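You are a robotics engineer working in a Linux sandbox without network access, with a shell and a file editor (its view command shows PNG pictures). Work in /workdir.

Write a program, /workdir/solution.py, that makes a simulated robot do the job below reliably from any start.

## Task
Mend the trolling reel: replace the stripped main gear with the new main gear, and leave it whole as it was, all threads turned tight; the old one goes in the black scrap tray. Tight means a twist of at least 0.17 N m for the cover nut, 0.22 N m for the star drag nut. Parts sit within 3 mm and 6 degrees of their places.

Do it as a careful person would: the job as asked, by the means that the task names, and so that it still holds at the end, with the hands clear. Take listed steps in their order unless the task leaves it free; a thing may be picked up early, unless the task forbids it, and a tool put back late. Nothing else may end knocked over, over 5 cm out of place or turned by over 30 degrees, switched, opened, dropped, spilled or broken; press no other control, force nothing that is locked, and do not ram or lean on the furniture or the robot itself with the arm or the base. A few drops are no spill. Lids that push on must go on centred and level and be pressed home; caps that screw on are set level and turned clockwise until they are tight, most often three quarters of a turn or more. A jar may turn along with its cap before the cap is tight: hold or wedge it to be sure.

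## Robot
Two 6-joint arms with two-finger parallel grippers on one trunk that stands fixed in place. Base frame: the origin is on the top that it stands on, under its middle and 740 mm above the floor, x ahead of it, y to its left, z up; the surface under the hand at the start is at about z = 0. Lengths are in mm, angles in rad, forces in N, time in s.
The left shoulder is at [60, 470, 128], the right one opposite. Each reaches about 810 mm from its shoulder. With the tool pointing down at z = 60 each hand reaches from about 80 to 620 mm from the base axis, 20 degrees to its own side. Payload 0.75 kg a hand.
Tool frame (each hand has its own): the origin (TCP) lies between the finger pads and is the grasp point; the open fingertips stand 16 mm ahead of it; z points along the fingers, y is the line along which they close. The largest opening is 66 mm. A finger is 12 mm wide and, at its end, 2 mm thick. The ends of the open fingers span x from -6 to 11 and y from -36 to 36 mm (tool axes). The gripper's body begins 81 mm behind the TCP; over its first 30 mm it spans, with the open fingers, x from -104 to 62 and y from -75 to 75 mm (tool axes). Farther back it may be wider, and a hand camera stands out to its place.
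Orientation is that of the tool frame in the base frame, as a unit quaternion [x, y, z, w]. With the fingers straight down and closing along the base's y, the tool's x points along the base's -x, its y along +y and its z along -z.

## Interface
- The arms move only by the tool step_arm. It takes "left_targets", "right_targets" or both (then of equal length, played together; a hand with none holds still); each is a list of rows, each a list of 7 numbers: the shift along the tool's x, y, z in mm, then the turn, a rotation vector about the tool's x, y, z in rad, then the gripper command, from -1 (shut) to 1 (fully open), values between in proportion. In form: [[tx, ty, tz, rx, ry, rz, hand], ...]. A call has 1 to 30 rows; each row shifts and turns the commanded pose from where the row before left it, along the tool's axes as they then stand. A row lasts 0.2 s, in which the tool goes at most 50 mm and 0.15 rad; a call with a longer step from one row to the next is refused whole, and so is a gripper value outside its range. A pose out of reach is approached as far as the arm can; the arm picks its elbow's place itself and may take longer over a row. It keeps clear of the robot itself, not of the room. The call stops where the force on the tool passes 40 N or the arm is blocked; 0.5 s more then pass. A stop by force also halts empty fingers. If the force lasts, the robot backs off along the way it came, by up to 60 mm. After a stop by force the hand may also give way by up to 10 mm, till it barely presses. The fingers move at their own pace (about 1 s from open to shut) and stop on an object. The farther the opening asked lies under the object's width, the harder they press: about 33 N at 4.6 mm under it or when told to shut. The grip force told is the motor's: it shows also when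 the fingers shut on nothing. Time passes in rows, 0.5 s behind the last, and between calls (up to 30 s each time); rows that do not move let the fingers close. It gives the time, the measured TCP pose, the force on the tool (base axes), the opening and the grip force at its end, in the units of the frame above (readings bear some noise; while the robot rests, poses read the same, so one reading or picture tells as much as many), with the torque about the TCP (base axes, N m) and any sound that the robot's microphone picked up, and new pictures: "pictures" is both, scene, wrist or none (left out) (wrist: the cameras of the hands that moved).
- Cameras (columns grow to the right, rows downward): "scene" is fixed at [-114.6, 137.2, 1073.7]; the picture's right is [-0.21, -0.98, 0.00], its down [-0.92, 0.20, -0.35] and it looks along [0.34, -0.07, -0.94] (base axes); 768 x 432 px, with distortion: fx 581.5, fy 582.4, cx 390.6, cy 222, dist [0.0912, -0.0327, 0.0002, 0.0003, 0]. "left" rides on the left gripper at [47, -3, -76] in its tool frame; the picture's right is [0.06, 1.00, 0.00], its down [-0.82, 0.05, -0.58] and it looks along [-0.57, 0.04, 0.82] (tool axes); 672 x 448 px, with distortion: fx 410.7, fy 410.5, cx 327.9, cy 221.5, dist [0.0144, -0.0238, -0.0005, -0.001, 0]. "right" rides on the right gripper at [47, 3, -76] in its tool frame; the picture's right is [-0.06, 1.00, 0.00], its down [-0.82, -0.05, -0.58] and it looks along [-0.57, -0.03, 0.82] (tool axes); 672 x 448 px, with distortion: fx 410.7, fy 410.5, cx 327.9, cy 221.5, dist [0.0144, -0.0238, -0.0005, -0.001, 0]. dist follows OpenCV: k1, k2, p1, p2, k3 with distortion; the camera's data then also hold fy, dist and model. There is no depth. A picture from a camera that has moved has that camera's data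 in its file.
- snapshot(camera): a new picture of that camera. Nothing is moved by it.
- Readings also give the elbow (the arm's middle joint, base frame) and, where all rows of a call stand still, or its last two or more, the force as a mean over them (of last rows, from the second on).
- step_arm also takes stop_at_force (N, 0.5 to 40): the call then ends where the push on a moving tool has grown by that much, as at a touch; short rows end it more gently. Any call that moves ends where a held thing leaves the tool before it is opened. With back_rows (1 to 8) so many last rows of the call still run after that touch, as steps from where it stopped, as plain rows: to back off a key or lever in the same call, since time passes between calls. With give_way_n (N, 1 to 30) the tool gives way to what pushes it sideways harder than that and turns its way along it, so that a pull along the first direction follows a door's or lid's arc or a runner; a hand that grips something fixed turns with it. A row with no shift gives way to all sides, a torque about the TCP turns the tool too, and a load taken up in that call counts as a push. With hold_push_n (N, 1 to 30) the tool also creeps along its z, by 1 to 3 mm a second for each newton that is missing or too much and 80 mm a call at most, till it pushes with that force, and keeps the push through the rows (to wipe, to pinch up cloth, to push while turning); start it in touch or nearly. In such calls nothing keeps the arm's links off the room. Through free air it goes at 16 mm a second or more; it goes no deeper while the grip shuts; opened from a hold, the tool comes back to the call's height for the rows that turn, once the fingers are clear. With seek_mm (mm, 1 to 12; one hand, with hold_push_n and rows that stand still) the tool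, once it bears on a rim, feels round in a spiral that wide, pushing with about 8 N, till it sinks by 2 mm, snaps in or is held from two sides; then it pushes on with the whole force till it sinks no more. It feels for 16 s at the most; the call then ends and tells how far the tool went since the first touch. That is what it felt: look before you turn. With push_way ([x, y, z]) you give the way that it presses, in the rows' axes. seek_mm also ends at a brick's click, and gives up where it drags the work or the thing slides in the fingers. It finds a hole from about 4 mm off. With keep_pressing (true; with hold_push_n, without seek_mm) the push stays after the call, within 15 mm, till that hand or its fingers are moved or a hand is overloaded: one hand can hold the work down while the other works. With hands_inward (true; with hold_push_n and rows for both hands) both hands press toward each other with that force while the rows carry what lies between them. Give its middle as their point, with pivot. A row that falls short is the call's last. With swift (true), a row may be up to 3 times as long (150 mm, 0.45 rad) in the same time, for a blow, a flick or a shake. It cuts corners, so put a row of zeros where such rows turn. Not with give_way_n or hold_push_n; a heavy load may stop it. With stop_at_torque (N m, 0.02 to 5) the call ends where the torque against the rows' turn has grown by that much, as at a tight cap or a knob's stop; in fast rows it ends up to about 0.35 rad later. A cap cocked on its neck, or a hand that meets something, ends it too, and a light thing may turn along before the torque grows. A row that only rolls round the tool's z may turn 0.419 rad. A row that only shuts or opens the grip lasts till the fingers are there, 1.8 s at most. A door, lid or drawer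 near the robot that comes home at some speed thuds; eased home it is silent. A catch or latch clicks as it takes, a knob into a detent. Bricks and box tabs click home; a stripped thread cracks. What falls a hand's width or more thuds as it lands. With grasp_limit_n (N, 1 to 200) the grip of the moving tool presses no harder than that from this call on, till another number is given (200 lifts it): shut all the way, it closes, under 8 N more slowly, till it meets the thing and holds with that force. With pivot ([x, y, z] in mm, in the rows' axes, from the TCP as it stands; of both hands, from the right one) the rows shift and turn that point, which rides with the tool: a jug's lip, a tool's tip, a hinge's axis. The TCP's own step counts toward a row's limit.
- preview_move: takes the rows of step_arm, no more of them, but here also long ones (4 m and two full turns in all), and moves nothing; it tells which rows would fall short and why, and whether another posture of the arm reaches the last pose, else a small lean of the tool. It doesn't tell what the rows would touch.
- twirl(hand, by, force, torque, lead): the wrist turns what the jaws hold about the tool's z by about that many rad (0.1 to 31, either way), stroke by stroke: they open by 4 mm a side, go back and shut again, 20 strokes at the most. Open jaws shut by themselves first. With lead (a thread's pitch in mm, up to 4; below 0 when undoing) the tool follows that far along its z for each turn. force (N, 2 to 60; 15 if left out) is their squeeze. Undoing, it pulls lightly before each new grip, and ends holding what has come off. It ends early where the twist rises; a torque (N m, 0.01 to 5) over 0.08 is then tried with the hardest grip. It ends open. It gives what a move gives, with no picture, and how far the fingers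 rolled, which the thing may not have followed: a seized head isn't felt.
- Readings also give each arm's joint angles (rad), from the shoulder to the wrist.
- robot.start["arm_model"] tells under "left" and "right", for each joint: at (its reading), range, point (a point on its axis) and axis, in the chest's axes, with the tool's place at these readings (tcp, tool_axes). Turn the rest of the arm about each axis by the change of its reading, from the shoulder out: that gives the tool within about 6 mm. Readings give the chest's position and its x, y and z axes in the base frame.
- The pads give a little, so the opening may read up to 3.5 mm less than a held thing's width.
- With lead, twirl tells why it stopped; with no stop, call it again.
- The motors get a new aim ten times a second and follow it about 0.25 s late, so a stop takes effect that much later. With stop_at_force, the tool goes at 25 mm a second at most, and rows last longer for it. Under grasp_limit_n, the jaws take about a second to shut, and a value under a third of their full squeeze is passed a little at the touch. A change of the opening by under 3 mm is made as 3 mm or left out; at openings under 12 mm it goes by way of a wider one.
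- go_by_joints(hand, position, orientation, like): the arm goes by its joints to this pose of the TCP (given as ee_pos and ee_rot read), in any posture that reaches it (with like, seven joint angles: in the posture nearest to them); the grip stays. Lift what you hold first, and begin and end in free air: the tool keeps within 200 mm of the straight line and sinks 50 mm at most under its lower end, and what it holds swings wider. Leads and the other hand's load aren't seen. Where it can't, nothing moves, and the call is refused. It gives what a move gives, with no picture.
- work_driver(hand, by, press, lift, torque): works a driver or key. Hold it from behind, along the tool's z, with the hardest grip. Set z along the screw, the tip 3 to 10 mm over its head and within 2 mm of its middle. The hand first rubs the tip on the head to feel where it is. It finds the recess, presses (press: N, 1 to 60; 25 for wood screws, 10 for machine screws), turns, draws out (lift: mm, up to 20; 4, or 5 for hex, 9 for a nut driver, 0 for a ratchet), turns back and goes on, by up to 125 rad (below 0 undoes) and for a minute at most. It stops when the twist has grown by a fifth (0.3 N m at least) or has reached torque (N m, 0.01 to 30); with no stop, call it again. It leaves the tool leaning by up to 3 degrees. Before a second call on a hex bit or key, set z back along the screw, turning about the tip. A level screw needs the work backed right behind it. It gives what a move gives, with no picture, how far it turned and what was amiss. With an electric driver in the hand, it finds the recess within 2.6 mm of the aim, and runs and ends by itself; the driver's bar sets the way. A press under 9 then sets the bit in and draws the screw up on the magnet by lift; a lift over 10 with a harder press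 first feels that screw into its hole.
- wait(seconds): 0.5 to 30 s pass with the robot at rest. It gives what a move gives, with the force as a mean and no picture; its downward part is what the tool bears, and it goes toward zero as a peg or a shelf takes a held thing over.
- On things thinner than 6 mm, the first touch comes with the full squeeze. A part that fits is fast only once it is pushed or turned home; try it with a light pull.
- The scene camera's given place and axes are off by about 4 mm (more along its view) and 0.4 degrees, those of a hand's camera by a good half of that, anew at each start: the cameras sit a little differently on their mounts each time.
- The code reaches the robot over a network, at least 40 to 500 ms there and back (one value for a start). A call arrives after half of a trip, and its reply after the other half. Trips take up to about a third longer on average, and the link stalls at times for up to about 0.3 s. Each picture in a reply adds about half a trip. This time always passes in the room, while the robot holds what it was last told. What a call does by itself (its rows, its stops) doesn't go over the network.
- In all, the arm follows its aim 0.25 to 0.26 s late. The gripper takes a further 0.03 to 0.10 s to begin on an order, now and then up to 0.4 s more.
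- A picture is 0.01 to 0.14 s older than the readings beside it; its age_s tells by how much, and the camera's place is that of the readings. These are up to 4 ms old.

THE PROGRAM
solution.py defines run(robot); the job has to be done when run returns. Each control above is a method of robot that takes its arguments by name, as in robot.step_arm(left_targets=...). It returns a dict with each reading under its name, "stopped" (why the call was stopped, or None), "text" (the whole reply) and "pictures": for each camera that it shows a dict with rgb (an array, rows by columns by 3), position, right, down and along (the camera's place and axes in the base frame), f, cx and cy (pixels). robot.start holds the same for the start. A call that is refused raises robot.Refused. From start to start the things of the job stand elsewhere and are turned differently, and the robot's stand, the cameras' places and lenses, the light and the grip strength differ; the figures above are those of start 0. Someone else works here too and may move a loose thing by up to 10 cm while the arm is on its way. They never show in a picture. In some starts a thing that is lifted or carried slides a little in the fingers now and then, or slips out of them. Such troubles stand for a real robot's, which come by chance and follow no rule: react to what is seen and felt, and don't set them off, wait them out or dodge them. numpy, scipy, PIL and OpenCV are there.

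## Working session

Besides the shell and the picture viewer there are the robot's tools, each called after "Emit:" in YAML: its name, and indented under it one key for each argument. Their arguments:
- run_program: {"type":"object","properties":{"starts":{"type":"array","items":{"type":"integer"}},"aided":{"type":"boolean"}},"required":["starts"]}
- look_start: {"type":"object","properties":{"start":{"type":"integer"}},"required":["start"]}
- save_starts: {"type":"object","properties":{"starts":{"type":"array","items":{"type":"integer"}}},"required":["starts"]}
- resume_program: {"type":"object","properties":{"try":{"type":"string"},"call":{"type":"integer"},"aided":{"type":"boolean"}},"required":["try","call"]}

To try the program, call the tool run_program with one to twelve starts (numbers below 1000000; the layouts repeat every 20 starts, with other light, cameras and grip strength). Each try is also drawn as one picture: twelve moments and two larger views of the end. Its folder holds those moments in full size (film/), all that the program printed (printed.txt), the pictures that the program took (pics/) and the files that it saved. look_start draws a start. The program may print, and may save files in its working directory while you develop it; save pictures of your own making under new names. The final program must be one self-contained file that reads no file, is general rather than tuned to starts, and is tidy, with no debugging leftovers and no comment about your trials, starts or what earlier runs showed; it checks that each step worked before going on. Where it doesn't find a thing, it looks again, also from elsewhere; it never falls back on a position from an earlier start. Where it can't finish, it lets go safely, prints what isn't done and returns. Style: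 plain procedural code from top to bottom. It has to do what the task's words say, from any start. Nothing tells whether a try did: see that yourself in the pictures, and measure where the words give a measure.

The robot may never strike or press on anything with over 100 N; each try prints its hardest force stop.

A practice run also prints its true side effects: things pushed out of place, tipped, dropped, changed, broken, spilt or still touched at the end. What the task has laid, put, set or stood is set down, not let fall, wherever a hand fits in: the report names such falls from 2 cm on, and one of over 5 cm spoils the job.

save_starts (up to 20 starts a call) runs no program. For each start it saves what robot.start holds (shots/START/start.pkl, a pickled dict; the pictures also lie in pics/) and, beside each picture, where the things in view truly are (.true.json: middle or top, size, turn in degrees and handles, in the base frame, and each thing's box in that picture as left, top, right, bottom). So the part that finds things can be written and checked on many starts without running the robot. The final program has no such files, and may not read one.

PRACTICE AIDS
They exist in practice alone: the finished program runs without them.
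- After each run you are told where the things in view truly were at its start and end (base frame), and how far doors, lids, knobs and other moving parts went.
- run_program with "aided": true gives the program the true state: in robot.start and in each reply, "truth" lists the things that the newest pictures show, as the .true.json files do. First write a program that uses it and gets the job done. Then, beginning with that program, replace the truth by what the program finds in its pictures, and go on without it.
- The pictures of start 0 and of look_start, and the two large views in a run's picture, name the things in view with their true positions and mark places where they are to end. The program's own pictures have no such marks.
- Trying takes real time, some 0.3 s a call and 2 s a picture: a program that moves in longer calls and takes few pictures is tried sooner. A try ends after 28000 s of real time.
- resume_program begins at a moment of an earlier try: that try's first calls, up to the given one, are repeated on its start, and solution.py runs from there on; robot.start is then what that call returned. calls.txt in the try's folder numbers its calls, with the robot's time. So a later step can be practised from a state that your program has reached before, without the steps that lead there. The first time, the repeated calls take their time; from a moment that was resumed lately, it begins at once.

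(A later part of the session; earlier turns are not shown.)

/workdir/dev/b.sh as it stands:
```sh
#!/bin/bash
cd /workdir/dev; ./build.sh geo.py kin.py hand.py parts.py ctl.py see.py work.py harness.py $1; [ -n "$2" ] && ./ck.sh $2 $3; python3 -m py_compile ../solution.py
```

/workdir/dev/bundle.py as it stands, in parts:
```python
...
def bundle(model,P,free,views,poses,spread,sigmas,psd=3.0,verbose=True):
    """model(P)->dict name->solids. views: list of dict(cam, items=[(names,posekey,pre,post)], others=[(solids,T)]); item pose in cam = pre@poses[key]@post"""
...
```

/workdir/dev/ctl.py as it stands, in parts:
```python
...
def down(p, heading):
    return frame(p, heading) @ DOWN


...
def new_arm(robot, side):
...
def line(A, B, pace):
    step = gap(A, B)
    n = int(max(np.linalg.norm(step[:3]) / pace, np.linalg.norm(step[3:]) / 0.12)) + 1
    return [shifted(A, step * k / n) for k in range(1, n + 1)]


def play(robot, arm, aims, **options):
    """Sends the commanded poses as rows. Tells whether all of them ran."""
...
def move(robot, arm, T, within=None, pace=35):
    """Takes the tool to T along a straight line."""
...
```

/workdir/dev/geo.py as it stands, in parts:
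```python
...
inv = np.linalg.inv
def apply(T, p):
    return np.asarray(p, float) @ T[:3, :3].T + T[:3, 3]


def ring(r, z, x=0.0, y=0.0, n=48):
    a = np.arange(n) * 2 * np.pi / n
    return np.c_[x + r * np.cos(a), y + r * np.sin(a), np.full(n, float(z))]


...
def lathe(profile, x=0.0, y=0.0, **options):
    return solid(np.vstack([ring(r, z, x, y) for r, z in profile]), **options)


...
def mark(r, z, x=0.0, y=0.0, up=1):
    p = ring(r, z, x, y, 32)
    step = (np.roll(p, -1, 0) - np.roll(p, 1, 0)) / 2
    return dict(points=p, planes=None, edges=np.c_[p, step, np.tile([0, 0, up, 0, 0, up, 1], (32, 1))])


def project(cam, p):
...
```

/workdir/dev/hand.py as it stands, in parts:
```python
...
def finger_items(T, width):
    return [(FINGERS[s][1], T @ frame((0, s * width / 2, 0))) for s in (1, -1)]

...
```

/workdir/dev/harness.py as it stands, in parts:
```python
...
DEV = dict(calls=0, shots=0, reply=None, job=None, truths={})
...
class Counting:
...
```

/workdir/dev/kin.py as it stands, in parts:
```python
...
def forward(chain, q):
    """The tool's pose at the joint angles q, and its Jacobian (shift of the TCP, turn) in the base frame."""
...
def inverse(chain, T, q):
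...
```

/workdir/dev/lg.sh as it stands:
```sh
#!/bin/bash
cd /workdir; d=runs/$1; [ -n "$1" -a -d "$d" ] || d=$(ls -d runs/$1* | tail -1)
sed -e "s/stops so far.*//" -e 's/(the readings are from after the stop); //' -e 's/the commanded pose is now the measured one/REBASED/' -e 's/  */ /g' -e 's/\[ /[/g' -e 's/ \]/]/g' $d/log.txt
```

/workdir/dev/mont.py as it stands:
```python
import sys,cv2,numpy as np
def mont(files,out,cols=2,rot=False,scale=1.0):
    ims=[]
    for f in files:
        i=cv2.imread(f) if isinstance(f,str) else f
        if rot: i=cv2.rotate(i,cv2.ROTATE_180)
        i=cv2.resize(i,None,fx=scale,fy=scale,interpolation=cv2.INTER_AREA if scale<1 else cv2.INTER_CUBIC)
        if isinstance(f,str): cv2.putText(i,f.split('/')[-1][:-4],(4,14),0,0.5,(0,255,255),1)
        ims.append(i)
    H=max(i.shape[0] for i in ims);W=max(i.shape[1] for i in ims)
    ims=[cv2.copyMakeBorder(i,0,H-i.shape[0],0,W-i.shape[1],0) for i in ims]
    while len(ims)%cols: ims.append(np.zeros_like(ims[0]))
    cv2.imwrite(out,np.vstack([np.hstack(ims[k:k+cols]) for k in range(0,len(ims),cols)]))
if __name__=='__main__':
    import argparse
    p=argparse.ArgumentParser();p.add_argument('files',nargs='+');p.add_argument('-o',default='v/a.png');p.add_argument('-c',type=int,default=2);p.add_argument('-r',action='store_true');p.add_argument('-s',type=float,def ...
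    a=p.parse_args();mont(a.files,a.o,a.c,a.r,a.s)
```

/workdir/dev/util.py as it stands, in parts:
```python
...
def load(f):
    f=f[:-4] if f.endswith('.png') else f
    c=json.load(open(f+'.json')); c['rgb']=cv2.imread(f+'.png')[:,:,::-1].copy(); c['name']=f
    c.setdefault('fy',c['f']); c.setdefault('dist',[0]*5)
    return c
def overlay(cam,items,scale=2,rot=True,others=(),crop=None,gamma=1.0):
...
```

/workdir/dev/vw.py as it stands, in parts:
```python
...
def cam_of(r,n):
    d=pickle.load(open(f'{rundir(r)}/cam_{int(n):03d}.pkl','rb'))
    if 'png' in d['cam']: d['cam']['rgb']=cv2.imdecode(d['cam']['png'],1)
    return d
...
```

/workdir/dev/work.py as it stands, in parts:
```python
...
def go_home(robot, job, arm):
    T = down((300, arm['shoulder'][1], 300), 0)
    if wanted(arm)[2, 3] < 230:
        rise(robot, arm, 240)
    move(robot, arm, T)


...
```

View /workdir/v/a.png

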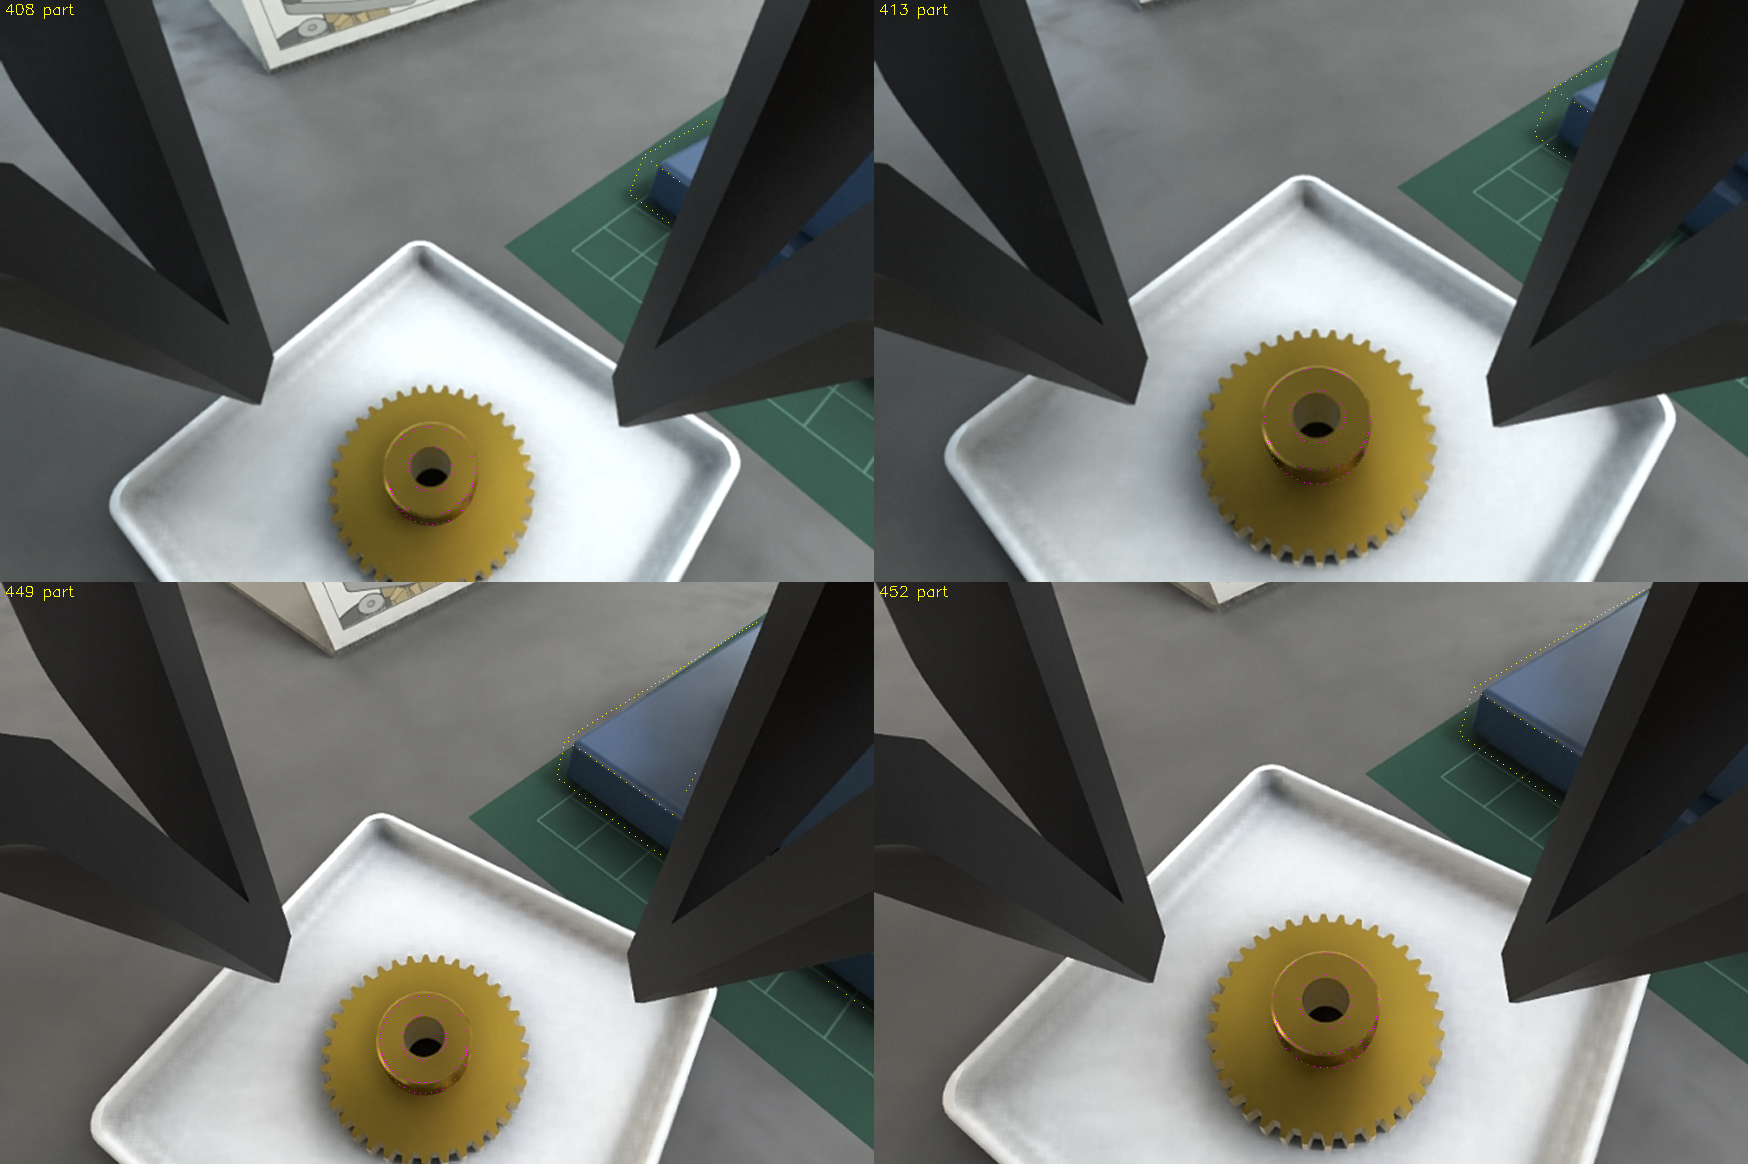

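```bash
cd /workdir/dev && for s in 2 3 17; do ./lg.sh 022_start$s | grep -E 'grip (old|drum|cover)|held (old|drum|cover)|part (old|drum)|set (old|drum)' | cut -c1-110; done; cat > f2.py <<'E'
from vw import *
from bundle import bundle
P=dict(hub=12.5,hole=5.6,root=25.3,h=8,ch=0.7)
def model(P):
    return dict(g=[lathe([(P['root'],0),(P['root'],P['h'])],seen=False),lathe([(P['hub'],P['h']),(P['hub'],18)]),mark(P['hole'],18.05),mark(P['root'],P['h']+.05),mark(28,P['h']+.05)])
views=[];poses={}
for r,ns in (('022_start2',(408,413)),('022_start3',(477,481)),('022_start17',(449,452))):
    for n in ns:
        d=cam_of(r,n);k=f'{r}{n}';T=d['cam']['show'][0][1].copy(); T[:3,3]=apply(T,(0,0,18))*12.5/11-T[:3,2]*18; poses[k]=T;views.append(dict(cam=d['cam'],items=[(('g',),k,np.eye(4),np.eye(4))],others=finger_items(inv(d['mount']),d['width'])))
P=bundle(model,P,['hub','hole','root','h'],views,poses,[3,3,3,.01,.01,.02],[4,3,3,2,2,1.5,1.5,1.5],psd=2)
for v in views:
    T=poses[v['items'][0][1]]; print(round(v['score'],2),(v['cam']['T']@T)[:3,3])
    uv=project(v['cam'],apply(T,ring(26.8,P['h'],n=720))).astype(np.float32); x=cv2.remap(v['cam']['rgb'][:,:,2].astype(np.float32),uv[None],None,1)[0]; print(np.abs(np.fft.rfft(x))[20:].argmax()+20)
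M=model(P)
mont([overlay(v['cam'],[(M['g'],poses[v['items'][0][1]])],3,others=v['others'],crop=(220,0,450,220)) for v in (views[1],views[5])],'/workdir/v/a.png',2)
E
python3 f2.py
```

```text
[325] grip cover pad [0. 0.2 133.2] z [0.3 -0.] lag [-0.1 0.3 2.8 0.7 -0.2 0.1] w 40.8 F [0.2 -0.4 6.1] [-0.12
[330] held cover 0.83 [-0.09 0.13 -0.5 -0.27 0.06 -0.21]
[334] held cover 0.77 [-0.19 0.44 2.71 0.65 -0.4 -2.24]
[351] grip drum pad [-0.2 -0.7 117.] z [-0.1 0.1] lag [1.3 0.1 2.1 0.3 0. -0.3] w 36.5 F [-0.4 -0.6 6.2] [-0.1
[355] held drum 0.82 [0.68 -0.11 0.03 -0.16 1.08 0.]
[359] held drum 0.85 [1.42 -0.05 -0.21 0.15 -1.07 0.01]
[364] set drum [345.17 -465.01 1.12]
[369] part drum 0.87 [1.22 0.04 -0.22 0.06 0.41 -0.07] [343.95 -465.04 0.9]
[377] grip old pad [-0.4 -0.4 106.2] z [0.1 0.] lag [-0.3 1.1 3.3 0.7 -0.1 -0.2] w 25.2 F [-0.4 0.8 6.9] [-0.1
[381] held old 0.36 [0.77 -0.13 0.53 0.29 -1.22 -0.01]
[385] held old 0.55 [4.66 0.35 -1.82 -0.15 1.9 0.01]
[388] set old [172.29 -272.8 10.34]
[393] part old 0.81 [5.5 -0.86 9.15 -0.06 0.1 -0.17] [171.38 -278.37 19.45]
[386] grip cover pad [-0.9 0.3 132.6] z [-0.3 0.3] lag [-1.7 0.1 16. 1.9 -0.3 0.2] w 40.7 F [2.5 10.3 1.1] [-0
[391] held cover 0.74 [0.13 -0.29 -0.96 -0.13 0.54 -0.38]
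[395] held cover 0.72 [0.3 -0.26 -1.05 -0.26 0.05 -0.59]
[415] grip drum pad [0.1 -0.7 117.] z [-0. 0.] lag [0.2 -0.6 16.8 2. -0.4 -0.2] w 36.6 F [2.2 8.9 0.5] [-0.15 
[419] held drum 0.82 [0.22 0.12 0.11 0.4 -1.67 0.02]
[423] held drum 0.83 [0.15 -0.04 0.85 0.18 -1.3 0.01]
[429] set drum [345.45 -464.47 0.87]
[434] part drum 0.86 [0.39 0.18 -1.29 0.05 0.55 0.1] [345.06 -464.64 -0.42]
[444] grip old pad [0.2 -0.4 107.1] z [-0. -0.] lag [1.1 2. 4.2 0.5 -0.1 0.] w 25.2 F [-1. -3.5 4.4] [0.02 -0.
[448] held old 0.27 [0.71 -0.27 -0.77 0.03 -2.19 -0.02]
[452] held old 0.31 [1.02 -0.04 -0.29 0.05 1.68 0.]
[457] set old [172.35 -239.44 3.86]
[462] part old 0.75 [4.79 0.5 12.48 -0.02 0.4 -0.39] [172.77 -244.26 16.33]
[362] grip cover pad [0.9 -0.8 131.8] z [0.3 -0.1] lag [-0.6 0.9 16.7 2.1 -0.7 -0.2] w 40.7 F [1.3 2.2 -0.1] [
[367] held cover 0.81 [0.78 0.07 -0.88 -0.43 0.2 -0.44]
[371] held cover 0.76 [0.77 0.14 -0.89 -0.28 0.04 -0.55]
[390] grip drum pad [-0.5 0.4 117.3] z [-0.1 0.2] lag [0.8 2.5 20.1 2.6 -0.7 0.1] w 36.6 F [0.3 1.4 0.2] [0.15
[394] held drum 0.81 [0.24 0.06 -0.27 0.22 -1.19 0.03]
[398] held drum 0.84 [0.23 -0.04 -0.33 0.16 -1.3 0.02]
[403] set drum [344.75 -465.29 0.79]
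[408] part drum 0.87 [-0.41 0.03 0.29 0.06 0.36 0.2] [345.17 -465.32 1.08]
[416] grip old pad [0.4 -0. 105.7] z [0.2 0.2] lag [-0.9 1.5 3.5 0.5 0. 0.1] w 25.2 F [1.1 1.7 6.] [-0.19 0.1 
[420] held old 0.36 [2.57 0.02 -0.43 0.04 -0.74 0.]
[425] held old 0.43 [1.68 0.09 0.49 -0.26 -1.4 0.01]
[429] set old [259.41 -223.76 7.79]
[434] part old 0.79 [5.38 -1.73 10.41 -0.06 0.24 -0.11] [257.69 -229.12 18.21]
4 score 0.652 min 0.61 rms 2.63
3 score 0.695 min 0.69 rms 1.61
3 score 0.718 min 0.71 rms 1.64
2 score 0.669 min 0.66 rms 1.30
2 score 0.672 min 0.66 rms 1.28
1.5 score 0.627 min 0.61 rms 1.02
1.5 score 0.629 min 0.62 rms 0.98
1.5 score 0.633 min 0.62 rms 0.94
hub=12.35(0.04), hole=5.33(0.05), root=26.98(0.09), h=7.27(0.23)
0.65 [217.45 195.24   9.51]
36
0.63 [217.24 194.93   9.76]
36
0.62 [147.33 266.68   7.37]
36
0.63 [146.8  267.39   9.98]
36
0.63 [263.54 237.79   9.3 ]
36
0.65 [263.11 238.1   11.08]
36
```

View /workdir/v/a.png

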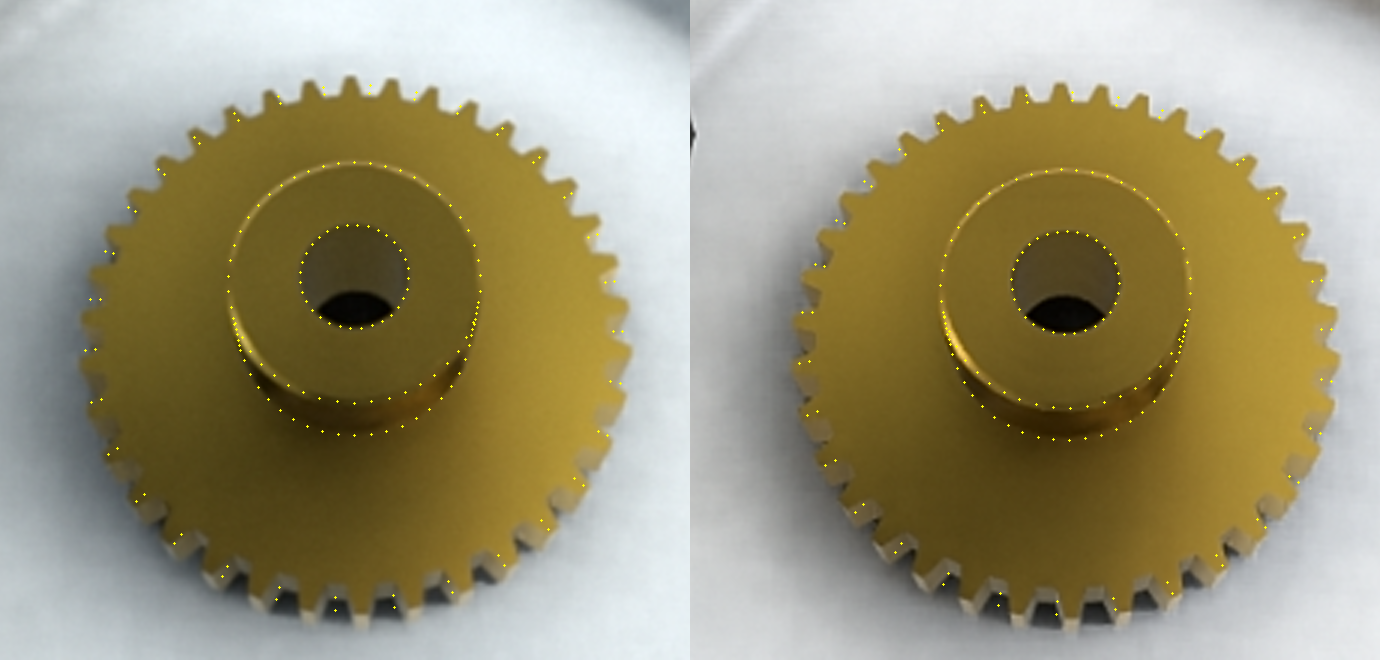

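```bash
cd /workdir/dev && for s in 2 17; do ./lg.sh 022_start$s | sed -n '/held old/,/set old/p' | cut -c1-130; done; for s in 2 3 17; do ./lg.sh 022_start$s | grep -E 'settle' | awk '{n[$3]++} END{for(k=0;k<9;k++) printf "%d:%d ",k,n[k]; print ""}';  ./lg.sh 022_start$s | grep -E 'STOP|HEARD|roll [56]\.[0-9][0-9] pad| set |slack' | cut -c1-135; done
```

```text
[381] held old 0.36 [0.77 -0.13 0.53 0.29 -1.22 -0.01]
[385] held old 0.55 [4.66 0.35 -1.82 -0.15 1.9 0.01]
[386] settle 0 [0.82 1.09 -2.01 -0.18 0.14 0.03]
[387] lower pad [171.7 -272.6 21.2] z [0.1 0.2] lag [1. 1.1 0.4 0.2 -0.1 0.] w 25.0 F [-0.9 0. 1.4] [-0.17 0.08 0.03] roll -0.49
[388] lower pad [172.3 -272.5 20.6] z [0.1 0.3] lag [0.4 1.1 -1.5 0.1 -0.1 0.] w 25.0 F [-2.7 -5. 16.6] [-0.21 0.17 0.02] roll -0.
[388] set old [172.29 -272.8 10.34]
[420] held old 0.36 [2.57 0.02 -0.43 0.04 -0.74 0.]
[425] held old 0.43 [1.68 0.09 0.49 -0.26 -1.4 0.01]
[426] settle 0 [0.64 -0.31 0. 0.22 -0.04 -0.04]
[427] lower pad [259.4 -224.2 19.] z [0.1 -0.2] lag [1.1 0.1 0.4 0.3 0.1 -0.] w 25.2 F [0.9 1.4 1.4] [-0.09 0.13 -0.05] roll -0.68
[428] lower pad [259.3 -224.4 17.5] z [0.1 -0.2] lag [1.2 0.3 -0.6 0.3 0.1 -0.] w 25.2 F [-0.1 0.5 6.6] [-0.19 0.07 -0.08] roll -0
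[429] lower pad [259.4 -224.2 17.5] z [0.1 -0.2] lag [1. 0.1 -3.1 0.3 0.1 0.] w 25.2 F [-1.6 -1.7 16.2] [-0.23 0.3 -0.06] roll -0.
[429] set old [259.41 -223.76 7.79]
0:29 1:16 2:6 3:3 4:1 5:1 6:0 7:0 8:0 
[5] slack [-27.31 -3.56]
[23] HEARD heard: pop
[34] set cap [240.83 -549.96 0.6]
[62] set crank [285.69 -624.11 0.36]
[127] roll 5.33 pad [0.3 1.5 169.1] z [0.2 -0.4] lag [-1.3 1.6 2.5 0.8 -0.2 0.8] w 36.2 F [2.2 6. 9.2] [-0.75 0.05 -0.07] roll -2.18
[135] roll 6.00 pad [-0.1 1.7 170.] z [1.4 -0.2] lag [-1.9 1.3 -0. 1.6 -0.4 0.6] w 36.5 F [0.6 1.6 -9.7] [0.16 -0.04 -0.06] roll -2.19
[142] roll 6.67 pad [1.2 0.8 181.1] z [-0.8 0.3] lag [-2.3 -0.2 1.1 1.7 -0.1 0.7] w 36.0 F [2.4 6.4 -5.4] [0.22 0.03 0.02] roll -2.19
[156] set star [271.04 -464.56 1.05]
[186] set sleeve [291.18 -550.08 1.64]
[280] roll 5.16 pad [-39. 1.5 153.3] z [0.5 -0.2] lag [-1.5 -4.7 8.9 1.9 -0.4 0.6] w 22.3 F [0. 1.2 0.8] [0.08 -0.07 -0.06] roll -1.01
[285] roll 5.44 pad [-40.3 0.9 153.8] z [0.3 -0.3] lag [-0.9 -5.7 8.8 1.8 -0.5 0.5] w 22.6 F [0.8 3. 0.4] [0.31 -0.17 -0.04] roll -1.01
[289] roll 5.73 pad [-39.8 0.9 154.7] z [0.4 -0.2] lag [-1. -5.3 8.3 1.8 -0.4 0.2] w 22.8 F [-0.4 -0.9 -11.7] [0.38 -0.1 -0.01] roll -1
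[294] roll 6.02 pad [-39.5 1.1 154.6] z [0.7 -0.1] lag [-0.2 0.1 8. 1.3 -0.1 0.3] w 22.3 F [0.1 -0.9 -11.3] [0.43 -0.24 0.03] roll -1.0
[300] roll 6.30 pad [-38.3 1.7 160.9] z [1.1 -0.1] lag [-0.5 0.7 1.8 1.4 -0.3 0.2] w 22.6 F [-0.9 -2.2 -2.6] [0.24 -0.11 -0.02] roll -1
[313] set nut [340.95 -550.86 2.59]
[338] set cover [445.18 -590.11 4.82]
[364] set drum [345.17 -465.01 1.12]
[388] set old [172.29 -272.8 10.34]
[398] slack [-32.63 -14.48]
0:13 1:17 2:11 3:4 4:2 5:3 6:0 7:0 8:5 
[5] slack [-31.3 -0.65]
[22] HEARD heard: pop
[32] set cap [240.39 -549.61 -0.42]
[61] set crank [285.57 -625.33 -0.82]
[124] roll 5.33 pad [0.1 0.4 167.9] z [0.7 -0.3] lag [1.3 2.8 4.4 1.3 -0.2 0.5] w 37.0 F [0.3 0.4 6.3] [-0.16 -0.07 -0.09] roll -2.15
[132] roll 6.00 pad [0.4 0.4 168.] z [1.8 -0.2] lag [0.7 3.9 4.2 2.2 -0.3 0.6] w 37.4 F [0.4 -2.3 -11.9] [0.22 0.04 -0.07] roll -2.14
[140] roll 6.67 pad [1.7 -0.4 181.] z [1.3 -0.5] lag [-1.7 2. -5.6 2.2 -0.4 0.2] w 36.3 F [0. -0.9 -3.1] [0.21 -0.09 -0.02] roll -2.15
[154] set star [269.98 -464.84 0.52]
[186] set sleeve [290.07 -548.82 -1.09]
[321] roll 5.16 pad [-42.1 -1.9 157.1] z [-0.3 -0.1] lag [0.2 -3.1 3.9 1.2 -0.3 0.4] w 22.6 F [1. 8.9 10.] [-0.41 0.25 -0.06] roll -0.9
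[334] roll 5.44 pad [-43.6 -3.1 160.3] z [-1. -0.4] lag [3.1 -5.4 15.5 2.4 -0.7 0.2] w 22.6 F [-0.5 5.5 4.4] [-0.24 0.08 -0.1] roll -0.
[346] roll 5.73 pad [-42.6 -3.9 159.7] z [-0.3 -0.4] lag [1.5 -4.3 16.6 3.1 -0.6 0.4] w 22.6 F [-3. -13.6 -17.9] [0.35 0.1 -0.04] roll 
[355] roll 6.02 pad [-39.5 -0.5 159.2] z [0.1 0.1] lag [-2. -0.6 16.4 2.6 -0.3 0.7] w 22.9 F [-0.4 -2.2 -3.9] [0.21 0. -0.01] roll -0.9
[368] set nut [340.43 -549.74 1.45]
[401] set cover [445.41 -590.14 0.18]
[429] set drum [345.45 -464.47 0.87]
[457] set old [172.35 -239.44 3.86]
[467] slack [-19.37 11.8]
0:14 1:21 2:4 3:10 4:1 5:0 6:0 7:0 8:4 
[5] slack [-29.64 4.38]
[22] HEARD heard: pop
[32] set cap [240.57 -549.53 0.17]
[59] set crank [285.82 -625.1 0.61]
[112] roll 5.00 pad [-2. -0.8 164.8] z [0.1 -0.1] lag [0.6 0.1 5.8 0.8 -0.4 0.7] w 43.7 F [3.9 12.1 11.] [-0.87 0.35 -0.08] roll -2.31
[120] roll 5.83 pad [-0.3 1.7 166.5] z [1.5 -0.2] lag [-2.3 1.6 5.2 2. -0.6 0.8] w 38.5 F [-0.7 -3.3 -14.7] [0.65 0.07 -0.06] roll -2.2
[129] roll 6.67 pad [-0.3 0.1 177.1] z [1.9 -0.2] lag [-1. 0.8 -1.7 2.5 -0.7 0.5] w 38.1 F [0.5 0.3 -5.2] [0.17 -0.04 0.01] roll -2.26
[143] set star [270.87 -465.33 1.82]
[171] set sleeve [290.37 -550.11 0.57]
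[295] roll 5.16 pad [-41.8 -0.8 157.2] z [-0.4 0.1] lag [0.2 -4.4 17.2 2.5 -1. 0.7] w 22.6 F [2.1 11.5 4.7] [-0.28 0.2 -0.04] roll -1.1
[308] roll 5.44 pad [-42.6 -1.4 158.5] z [-0.7 -0.1] lag [4.3 -4.8 16.4 2.6 -1.3 0.3] w 22.6 F [-2.5 -0.8 1.] [0.04 0.14 -0.09] roll -1
[320] roll 5.73 pad [-42.7 -2.3 158.8] z [-0.3 0.] lag [2.2 -4.1 16.4 3. -1.2 0.3] w 22.6 F [-2.7 -8.3 -11.1] [0.32 -0.06 -0.03] roll -
[328] roll 6.02 pad [-38.5 1.6 151.6] z [0.5 -0.] lag [-0.2 0.2 22.9 2.9 -1. 0.3] w 22.6 F [4.1 12.8 1.2] [-0.24 0.14 -0.02] roll -1.18
[337] roll 6.30 pad [-38.4 -0.3 165.1] z [0.3 0.1] lag [-0.7 1. 10.1 2.7 -0.7 0.3] w 22.2 F [0.9 1. -4.4] [0.21 0.05 0.] roll -1.19
[348] set nut [339.34 -550.32 5.64]
[375] set cover [444.71 -590.02 1.6]
[403] set drum [344.75 -465.29 0.79]
[429] set old [259.41 -223.76 7.79]
[439] slack [-24.1 12.36]
```

```bash
cd /workdir/dev && cat > y3.py <<'E'
def run(robot):
    robot = Counting(robot); arm = new_arm(robot, 'right'); left = new_arm(robot, 'left'); go_home(robot, None, left); go_home(robot, None, arm)
    rng = np.random.default_rng(1); log = []
    for R, z in ((533, 170), (440, 210), (260, 40)):
        T = down((60 + R * np.cos(-.2), -470 + R * np.sin(-.2), z), 0.3)
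        move(robot, arm, T); q0 = inverse(arm['chain'], arm['aim'], arm['q']); d = np.zeros(6); way = np.ones(6)
        for k in range(60):
            flip = (rng.random(6) < 0.12) | (d * way > 0.03); way = np.where(flip, -way, way)
            d = d + way * np.abs(rng.normal(0, 1, 6)) * np.where(flip, 2.5, 1) * [.003, .005, .004, .004, .004, .006] * (rng.random(6) < 0.8)
            aim = forward(arm['chain'], q0 + d)[0]
            ok = play(robot, arm, [aim] * (1 + k % 2))
            log.append((R, q0 + d, arm['q'].copy(), arm['force'], arm['torque'], ok, DEV['reply']['right_joint angles']))
    pickle.dump((log, arm['chain']), open('fr.pkl', 'wb'))
E
./b.sh y3.py
```

```text
(no output)
```

Emit:
run_program:
  starts: [1,3,17,8]

```text
start 1: the program ran to its end; ended at 185 s after 185 calls; force stops 0; side effects: none; picture: runs/023_start1/film.png
truly, at the start (base frame, mm): trolling reel middle [209.0, -94.0, 96.0], turned -120.0 degrees; new main gear middle [248.0, 166.0, 13.0], turned -109.0 degrees; side cover middle [208.0, -96.0, 117.0], turned -120.0 degrees; reel crank middle [194.0, -120.0, 187.0], turned -120.0 degrees; cover nut middle [214.0, -85.0, 142.0], turned -120.0 degrees; star drag nut middle [194.0, -120.0, 164.0], turned -120.0 degrees; crank cap middle [194.0, -120.0, 189.0], turned -120.0 degrees; black scrap tray top [221.0, -331.0, 4.0], turned -94.0 degrees; black scrap tray middle [221.0, -331.0, 15.0], turned -94.0 degrees; gear change leaflet middle [556.0, -193.0, 133.0], turned -90.0 degrees; white spares tray middle [248.0, 166.0, 8.0], turned -109.0 degrees
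truly, at the end (base frame, mm): trolling reel middle [209.0, -94.0, 96.0], turned -120.0 degrees; new main gear middle [248.0, 166.0, 13.0], turned -109.0 degrees; side cover middle [208.0, -96.0, 117.0], turned -120.0 degrees; reel crank middle [194.0, -120.0, 187.0], turned -120.0 degrees; cover nut middle [214.0, -85.0, 142.0], turned -120.0 degrees; star drag nut middle [194.0, -120.0, 164.0], turned -120.0 degrees; crank cap middle [194.0, -120.0, 189.0], turned -120.0 degrees; black scrap tray top [221.0, -331.0, 4.0], turned -94.0 degrees; black scrap tray middle [221.0, -331.0, 15.0], turned -94.0 degrees; gear change leaflet middle [556.0, -193.0, 133.0], turned -90.0 degrees; white spares tray middle [248.0, 166.0, 8.0], turned -109.0 degrees; decoy motor middle [580.0, 290.0, 27.0], turned 102.0 degrees

start 3: the program ran to its end; ended at 170 s after 185 calls; force stops 0; side effects: none; picture: runs/023_start3/film.png
truly, at the start (base frame, mm): trolling reel middle [166.0, 41.0, 96.0], turned -98.0 degrees; new main gear middle [143.0, 267.0, 13.0], turned -99.0 degrees; side cover middle [165.0, 39.0, 117.0], turned -98.0 degrees; spacer sleeve middle [162.0, 11.0, 150.0], turned -98.0 degrees; reel crank middle [162.0, 11.0, 187.0], turned -98.0 degrees; cover nut middle [167.0, 51.0, 142.0], turned -98.0 degrees; star drag nut middle [162.0, 11.0, 164.0], turned -98.0 degrees; crank cap middle [162.0, 11.0, 189.0], turned -98.0 degrees; black scrap tray top [172.0, -240.0, 4.0], turned -96.0 degrees; gear change leaflet middle [462.0, -72.0, 133.0], turned -95.0 degrees; black scrap tray middle [172.0, -240.0, 15.0], turned -96.0 degrees; white spares tray middle [143.0, 267.0, 8.0], turned -99.0 degrees
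truly, at the end (base frame, mm): trolling reel middle [166.0, 41.0, 96.0], turned -98.0 degrees; new main gear middle [143.0, 267.0, 13.0], turned -99.0 degrees; side cover middle [165.0, 39.0, 117.0], turned -98.0 degrees; spacer sleeve middle [162.0, 11.0, 150.0], turned -98.0 degrees; reel crank middle [162.0, 11.0, 187.0], turned -98.0 degrees; cover nut middle [167.0, 51.0, 142.0], turned -98.0 degrees; star drag nut middle [162.0, 11.0, 164.0], turned -98.0 degrees; crank cap middle [162.0, 11.0, 189.0], turned -98.0 degrees; black scrap tray top [172.0, -240.0, 4.0], turned -96.0 degrees; black scrap tray middle [172.0, -240.0, 15.0], turned -96.0 degrees; decoy motor middle [480.0, 390.0, 27.0], turned 102.0 degrees; white spares tray middle [143.0, 267.0, 8.0], turned -99.0 degrees

start 17: the program ran to its end; ended at 169 s after 185 calls; force stops 0; side effects: none; picture: runs/023_start17/film.png
truly, at the start (base frame, mm): trolling reel middle [233.0, 27.0, 96.0], turned -91.0 degrees; new main gear middle [257.0, 236.0, 13.0], turned -74.0 degrees; side cover middle [233.0, 25.0, 117.0], turned -91.0 degrees; spacer sleeve middle [232.0, -3.0, 150.0], turned -91.0 degrees; reel crank middle [232.0, -3.0, 187.0], turned -91.0 degrees; cover nut middle [233.0, 37.0, 142.0], turned -91.0 degrees; star drag nut middle [232.0, -3.0, 164.0], turned -91.0 degrees; crank cap middle [232.0, -3.0, 189.0], turned -91.0 degrees; black scrap tray top [260.0, -224.0, 4.0], turned -89.0 degrees; black scrap tray middle [260.0, -224.0, 15.0], turned -89.0 degrees; white spares tray middle [257.0, 236.0, 8.0], turned -74.0 degrees; gear change leaflet middle [550.0, -71.0, 133.0], turned -88.0 degrees
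truly, at the end (base frame, mm): trolling reel middle [233.0, 27.0, 96.0], turned -91.0 degrees; new main gear middle [257.0, 236.0, 13.0], turned -74.0 degrees; side cover middle [233.0, 25.0, 117.0], turned -91.0 degrees; spacer sleeve middle [232.0, -3.0, 150.0], turned -91.0 degrees; reel crank middle [232.0, -3.0, 187.0], turned -91.0 degrees; cover nut middle [233.0, 37.0, 142.0], turned -91.0 degrees; star drag nut middle [232.0, -3.0, 164.0], turned -91.0 degrees; crank cap middle [232.0, -3.0, 189.0], turned -91.0 degrees; black scrap tray top [260.0, -224.0, 4.0], turned -89.0 degrees; black scrap tray middle [260.0, -224.0, 15.0], turned -89.0 degrees; white spares tray middle [257.0, 236.0, 8.0], turned -74.0 degrees; wing board middle [140.0, -400.0, -314.0], turned -90.0 degrees; decoy motor middle [580.0, 390.0, 27.0], turned 102.0 degrees

start 8: the program ran to its end; ended at 175 s after 185 calls; force stops 0; side effects: none; picture: runs/023_start8/film.png
truly, at the start (base frame, mm): trolling reel middle [191.0, -63.0, 96.0], turned -98.0 degrees; new main gear middle [195.0, 238.0, 13.0], turned -94.0 degrees; side cover middle [191.0, -65.0, 117.0], turned -98.0 degrees; reel crank middle [187.0, -93.0, 187.0], turned -98.0 degrees; cover nut middle [192.0, -53.0, 142.0], turned -98.0 degrees; star drag nut middle [187.0, -93.0, 164.0], turned -98.0 degrees; crank cap middle [187.0, -93.0, 189.0], turned -98.0 degrees; black scrap tray top [185.0, -270.0, 4.0], turned -90.0 degrees; black scrap tray middle [185.0, -270.0, 15.0], turned -90.0 degrees; decoy motor middle [530.0, 340.0, 27.0], turned 102.0 degrees; white spares tray middle [195.0, 238.0, 8.0], turned -94.0 degrees; gear change leaflet middle [504.0, -87.0, 133.0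], turned -92.0 degrees
truly, at the end (base frame, mm): trolling reel middle [191.0, -63.0, 96.0], turned -98.0 degrees; new main gear middle [195.0, 238.0, 13.0], turned -94.0 degrees; side cover middle [191.0, -65.0, 117.0], turned -98.0 degrees; reel crank middle [187.0, -93.0, 187.0], turned -98.0 degrees; cover nut middle [192.0, -53.0, 142.0], turned -98.0 degrees; star drag nut middle [187.0, -93.0, 164.0], turned -98.0 degrees; crank cap middle [187.0, -93.0, 189.0], turned -98.0 degrees; black scrap tray top [185.0, -270.0, 4.0], turned -90.0 degrees; black scrap tray middle [185.0, -270.0, 15.0], turned -90.0 degrees; decoy motor middle [530.0, 340.0, 27.0], turned 102.0 degrees; white spares tray middle [195.0, 238.0, 8.0], turned -94.0 degrees
```

```bash
cd /workdir/dev && cat > f3.py <<'E'
import pickle,glob,cv2,numpy as np
from mont import mont
np.set_printoptions(precision=1,suppress=True,linewidth=200)
ims=[]
for d in sorted(glob.glob('/workdir/runs/023_*')):
    log,ch=pickle.load(open(d+'/fr.pkl','rb'))
    for R in (533,260):
        L=[l for l in log if l[0]==R]; c=np.array([l[1] for l in L])*1000; q=np.array([l[2] for l in L])*1000
        for j in range(6):
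            im=np.full((190,260,3),255,np.uint8); m=(c[:,j].max()+c[:,j].min())/2
            P=lambda x,y:(int(130+3*x),int(95-3*y))
            for v in range(-40,41,10): cv2.line(im,P(-45,v),P(45,v),(200,200,200) if v else (120,120,120)); cv2.line(im,P(v,-40),P(v,40),(230,230,230))
            pts=[P(a-m,a-b) for a,b in zip(c[:,j],q[:,j])]
            for a,b in zip(pts,pts[1:]): cv2.line(im,a,b,(255,160,100),1,cv2.LINE_AA)
            for a in pts: cv2.circle(im,a,2,(0,0,200),-1)
            cv2.putText(im,f'{d[-7:]} R{R} j{j} {sum(not l[5] for l in L)}',(3,12),0,.4,(0,0,0)); ims.append(im)
mont(ims,'/workdir/v/a.png',6)
E
python3 f3.py
```

```text
(no output)
```

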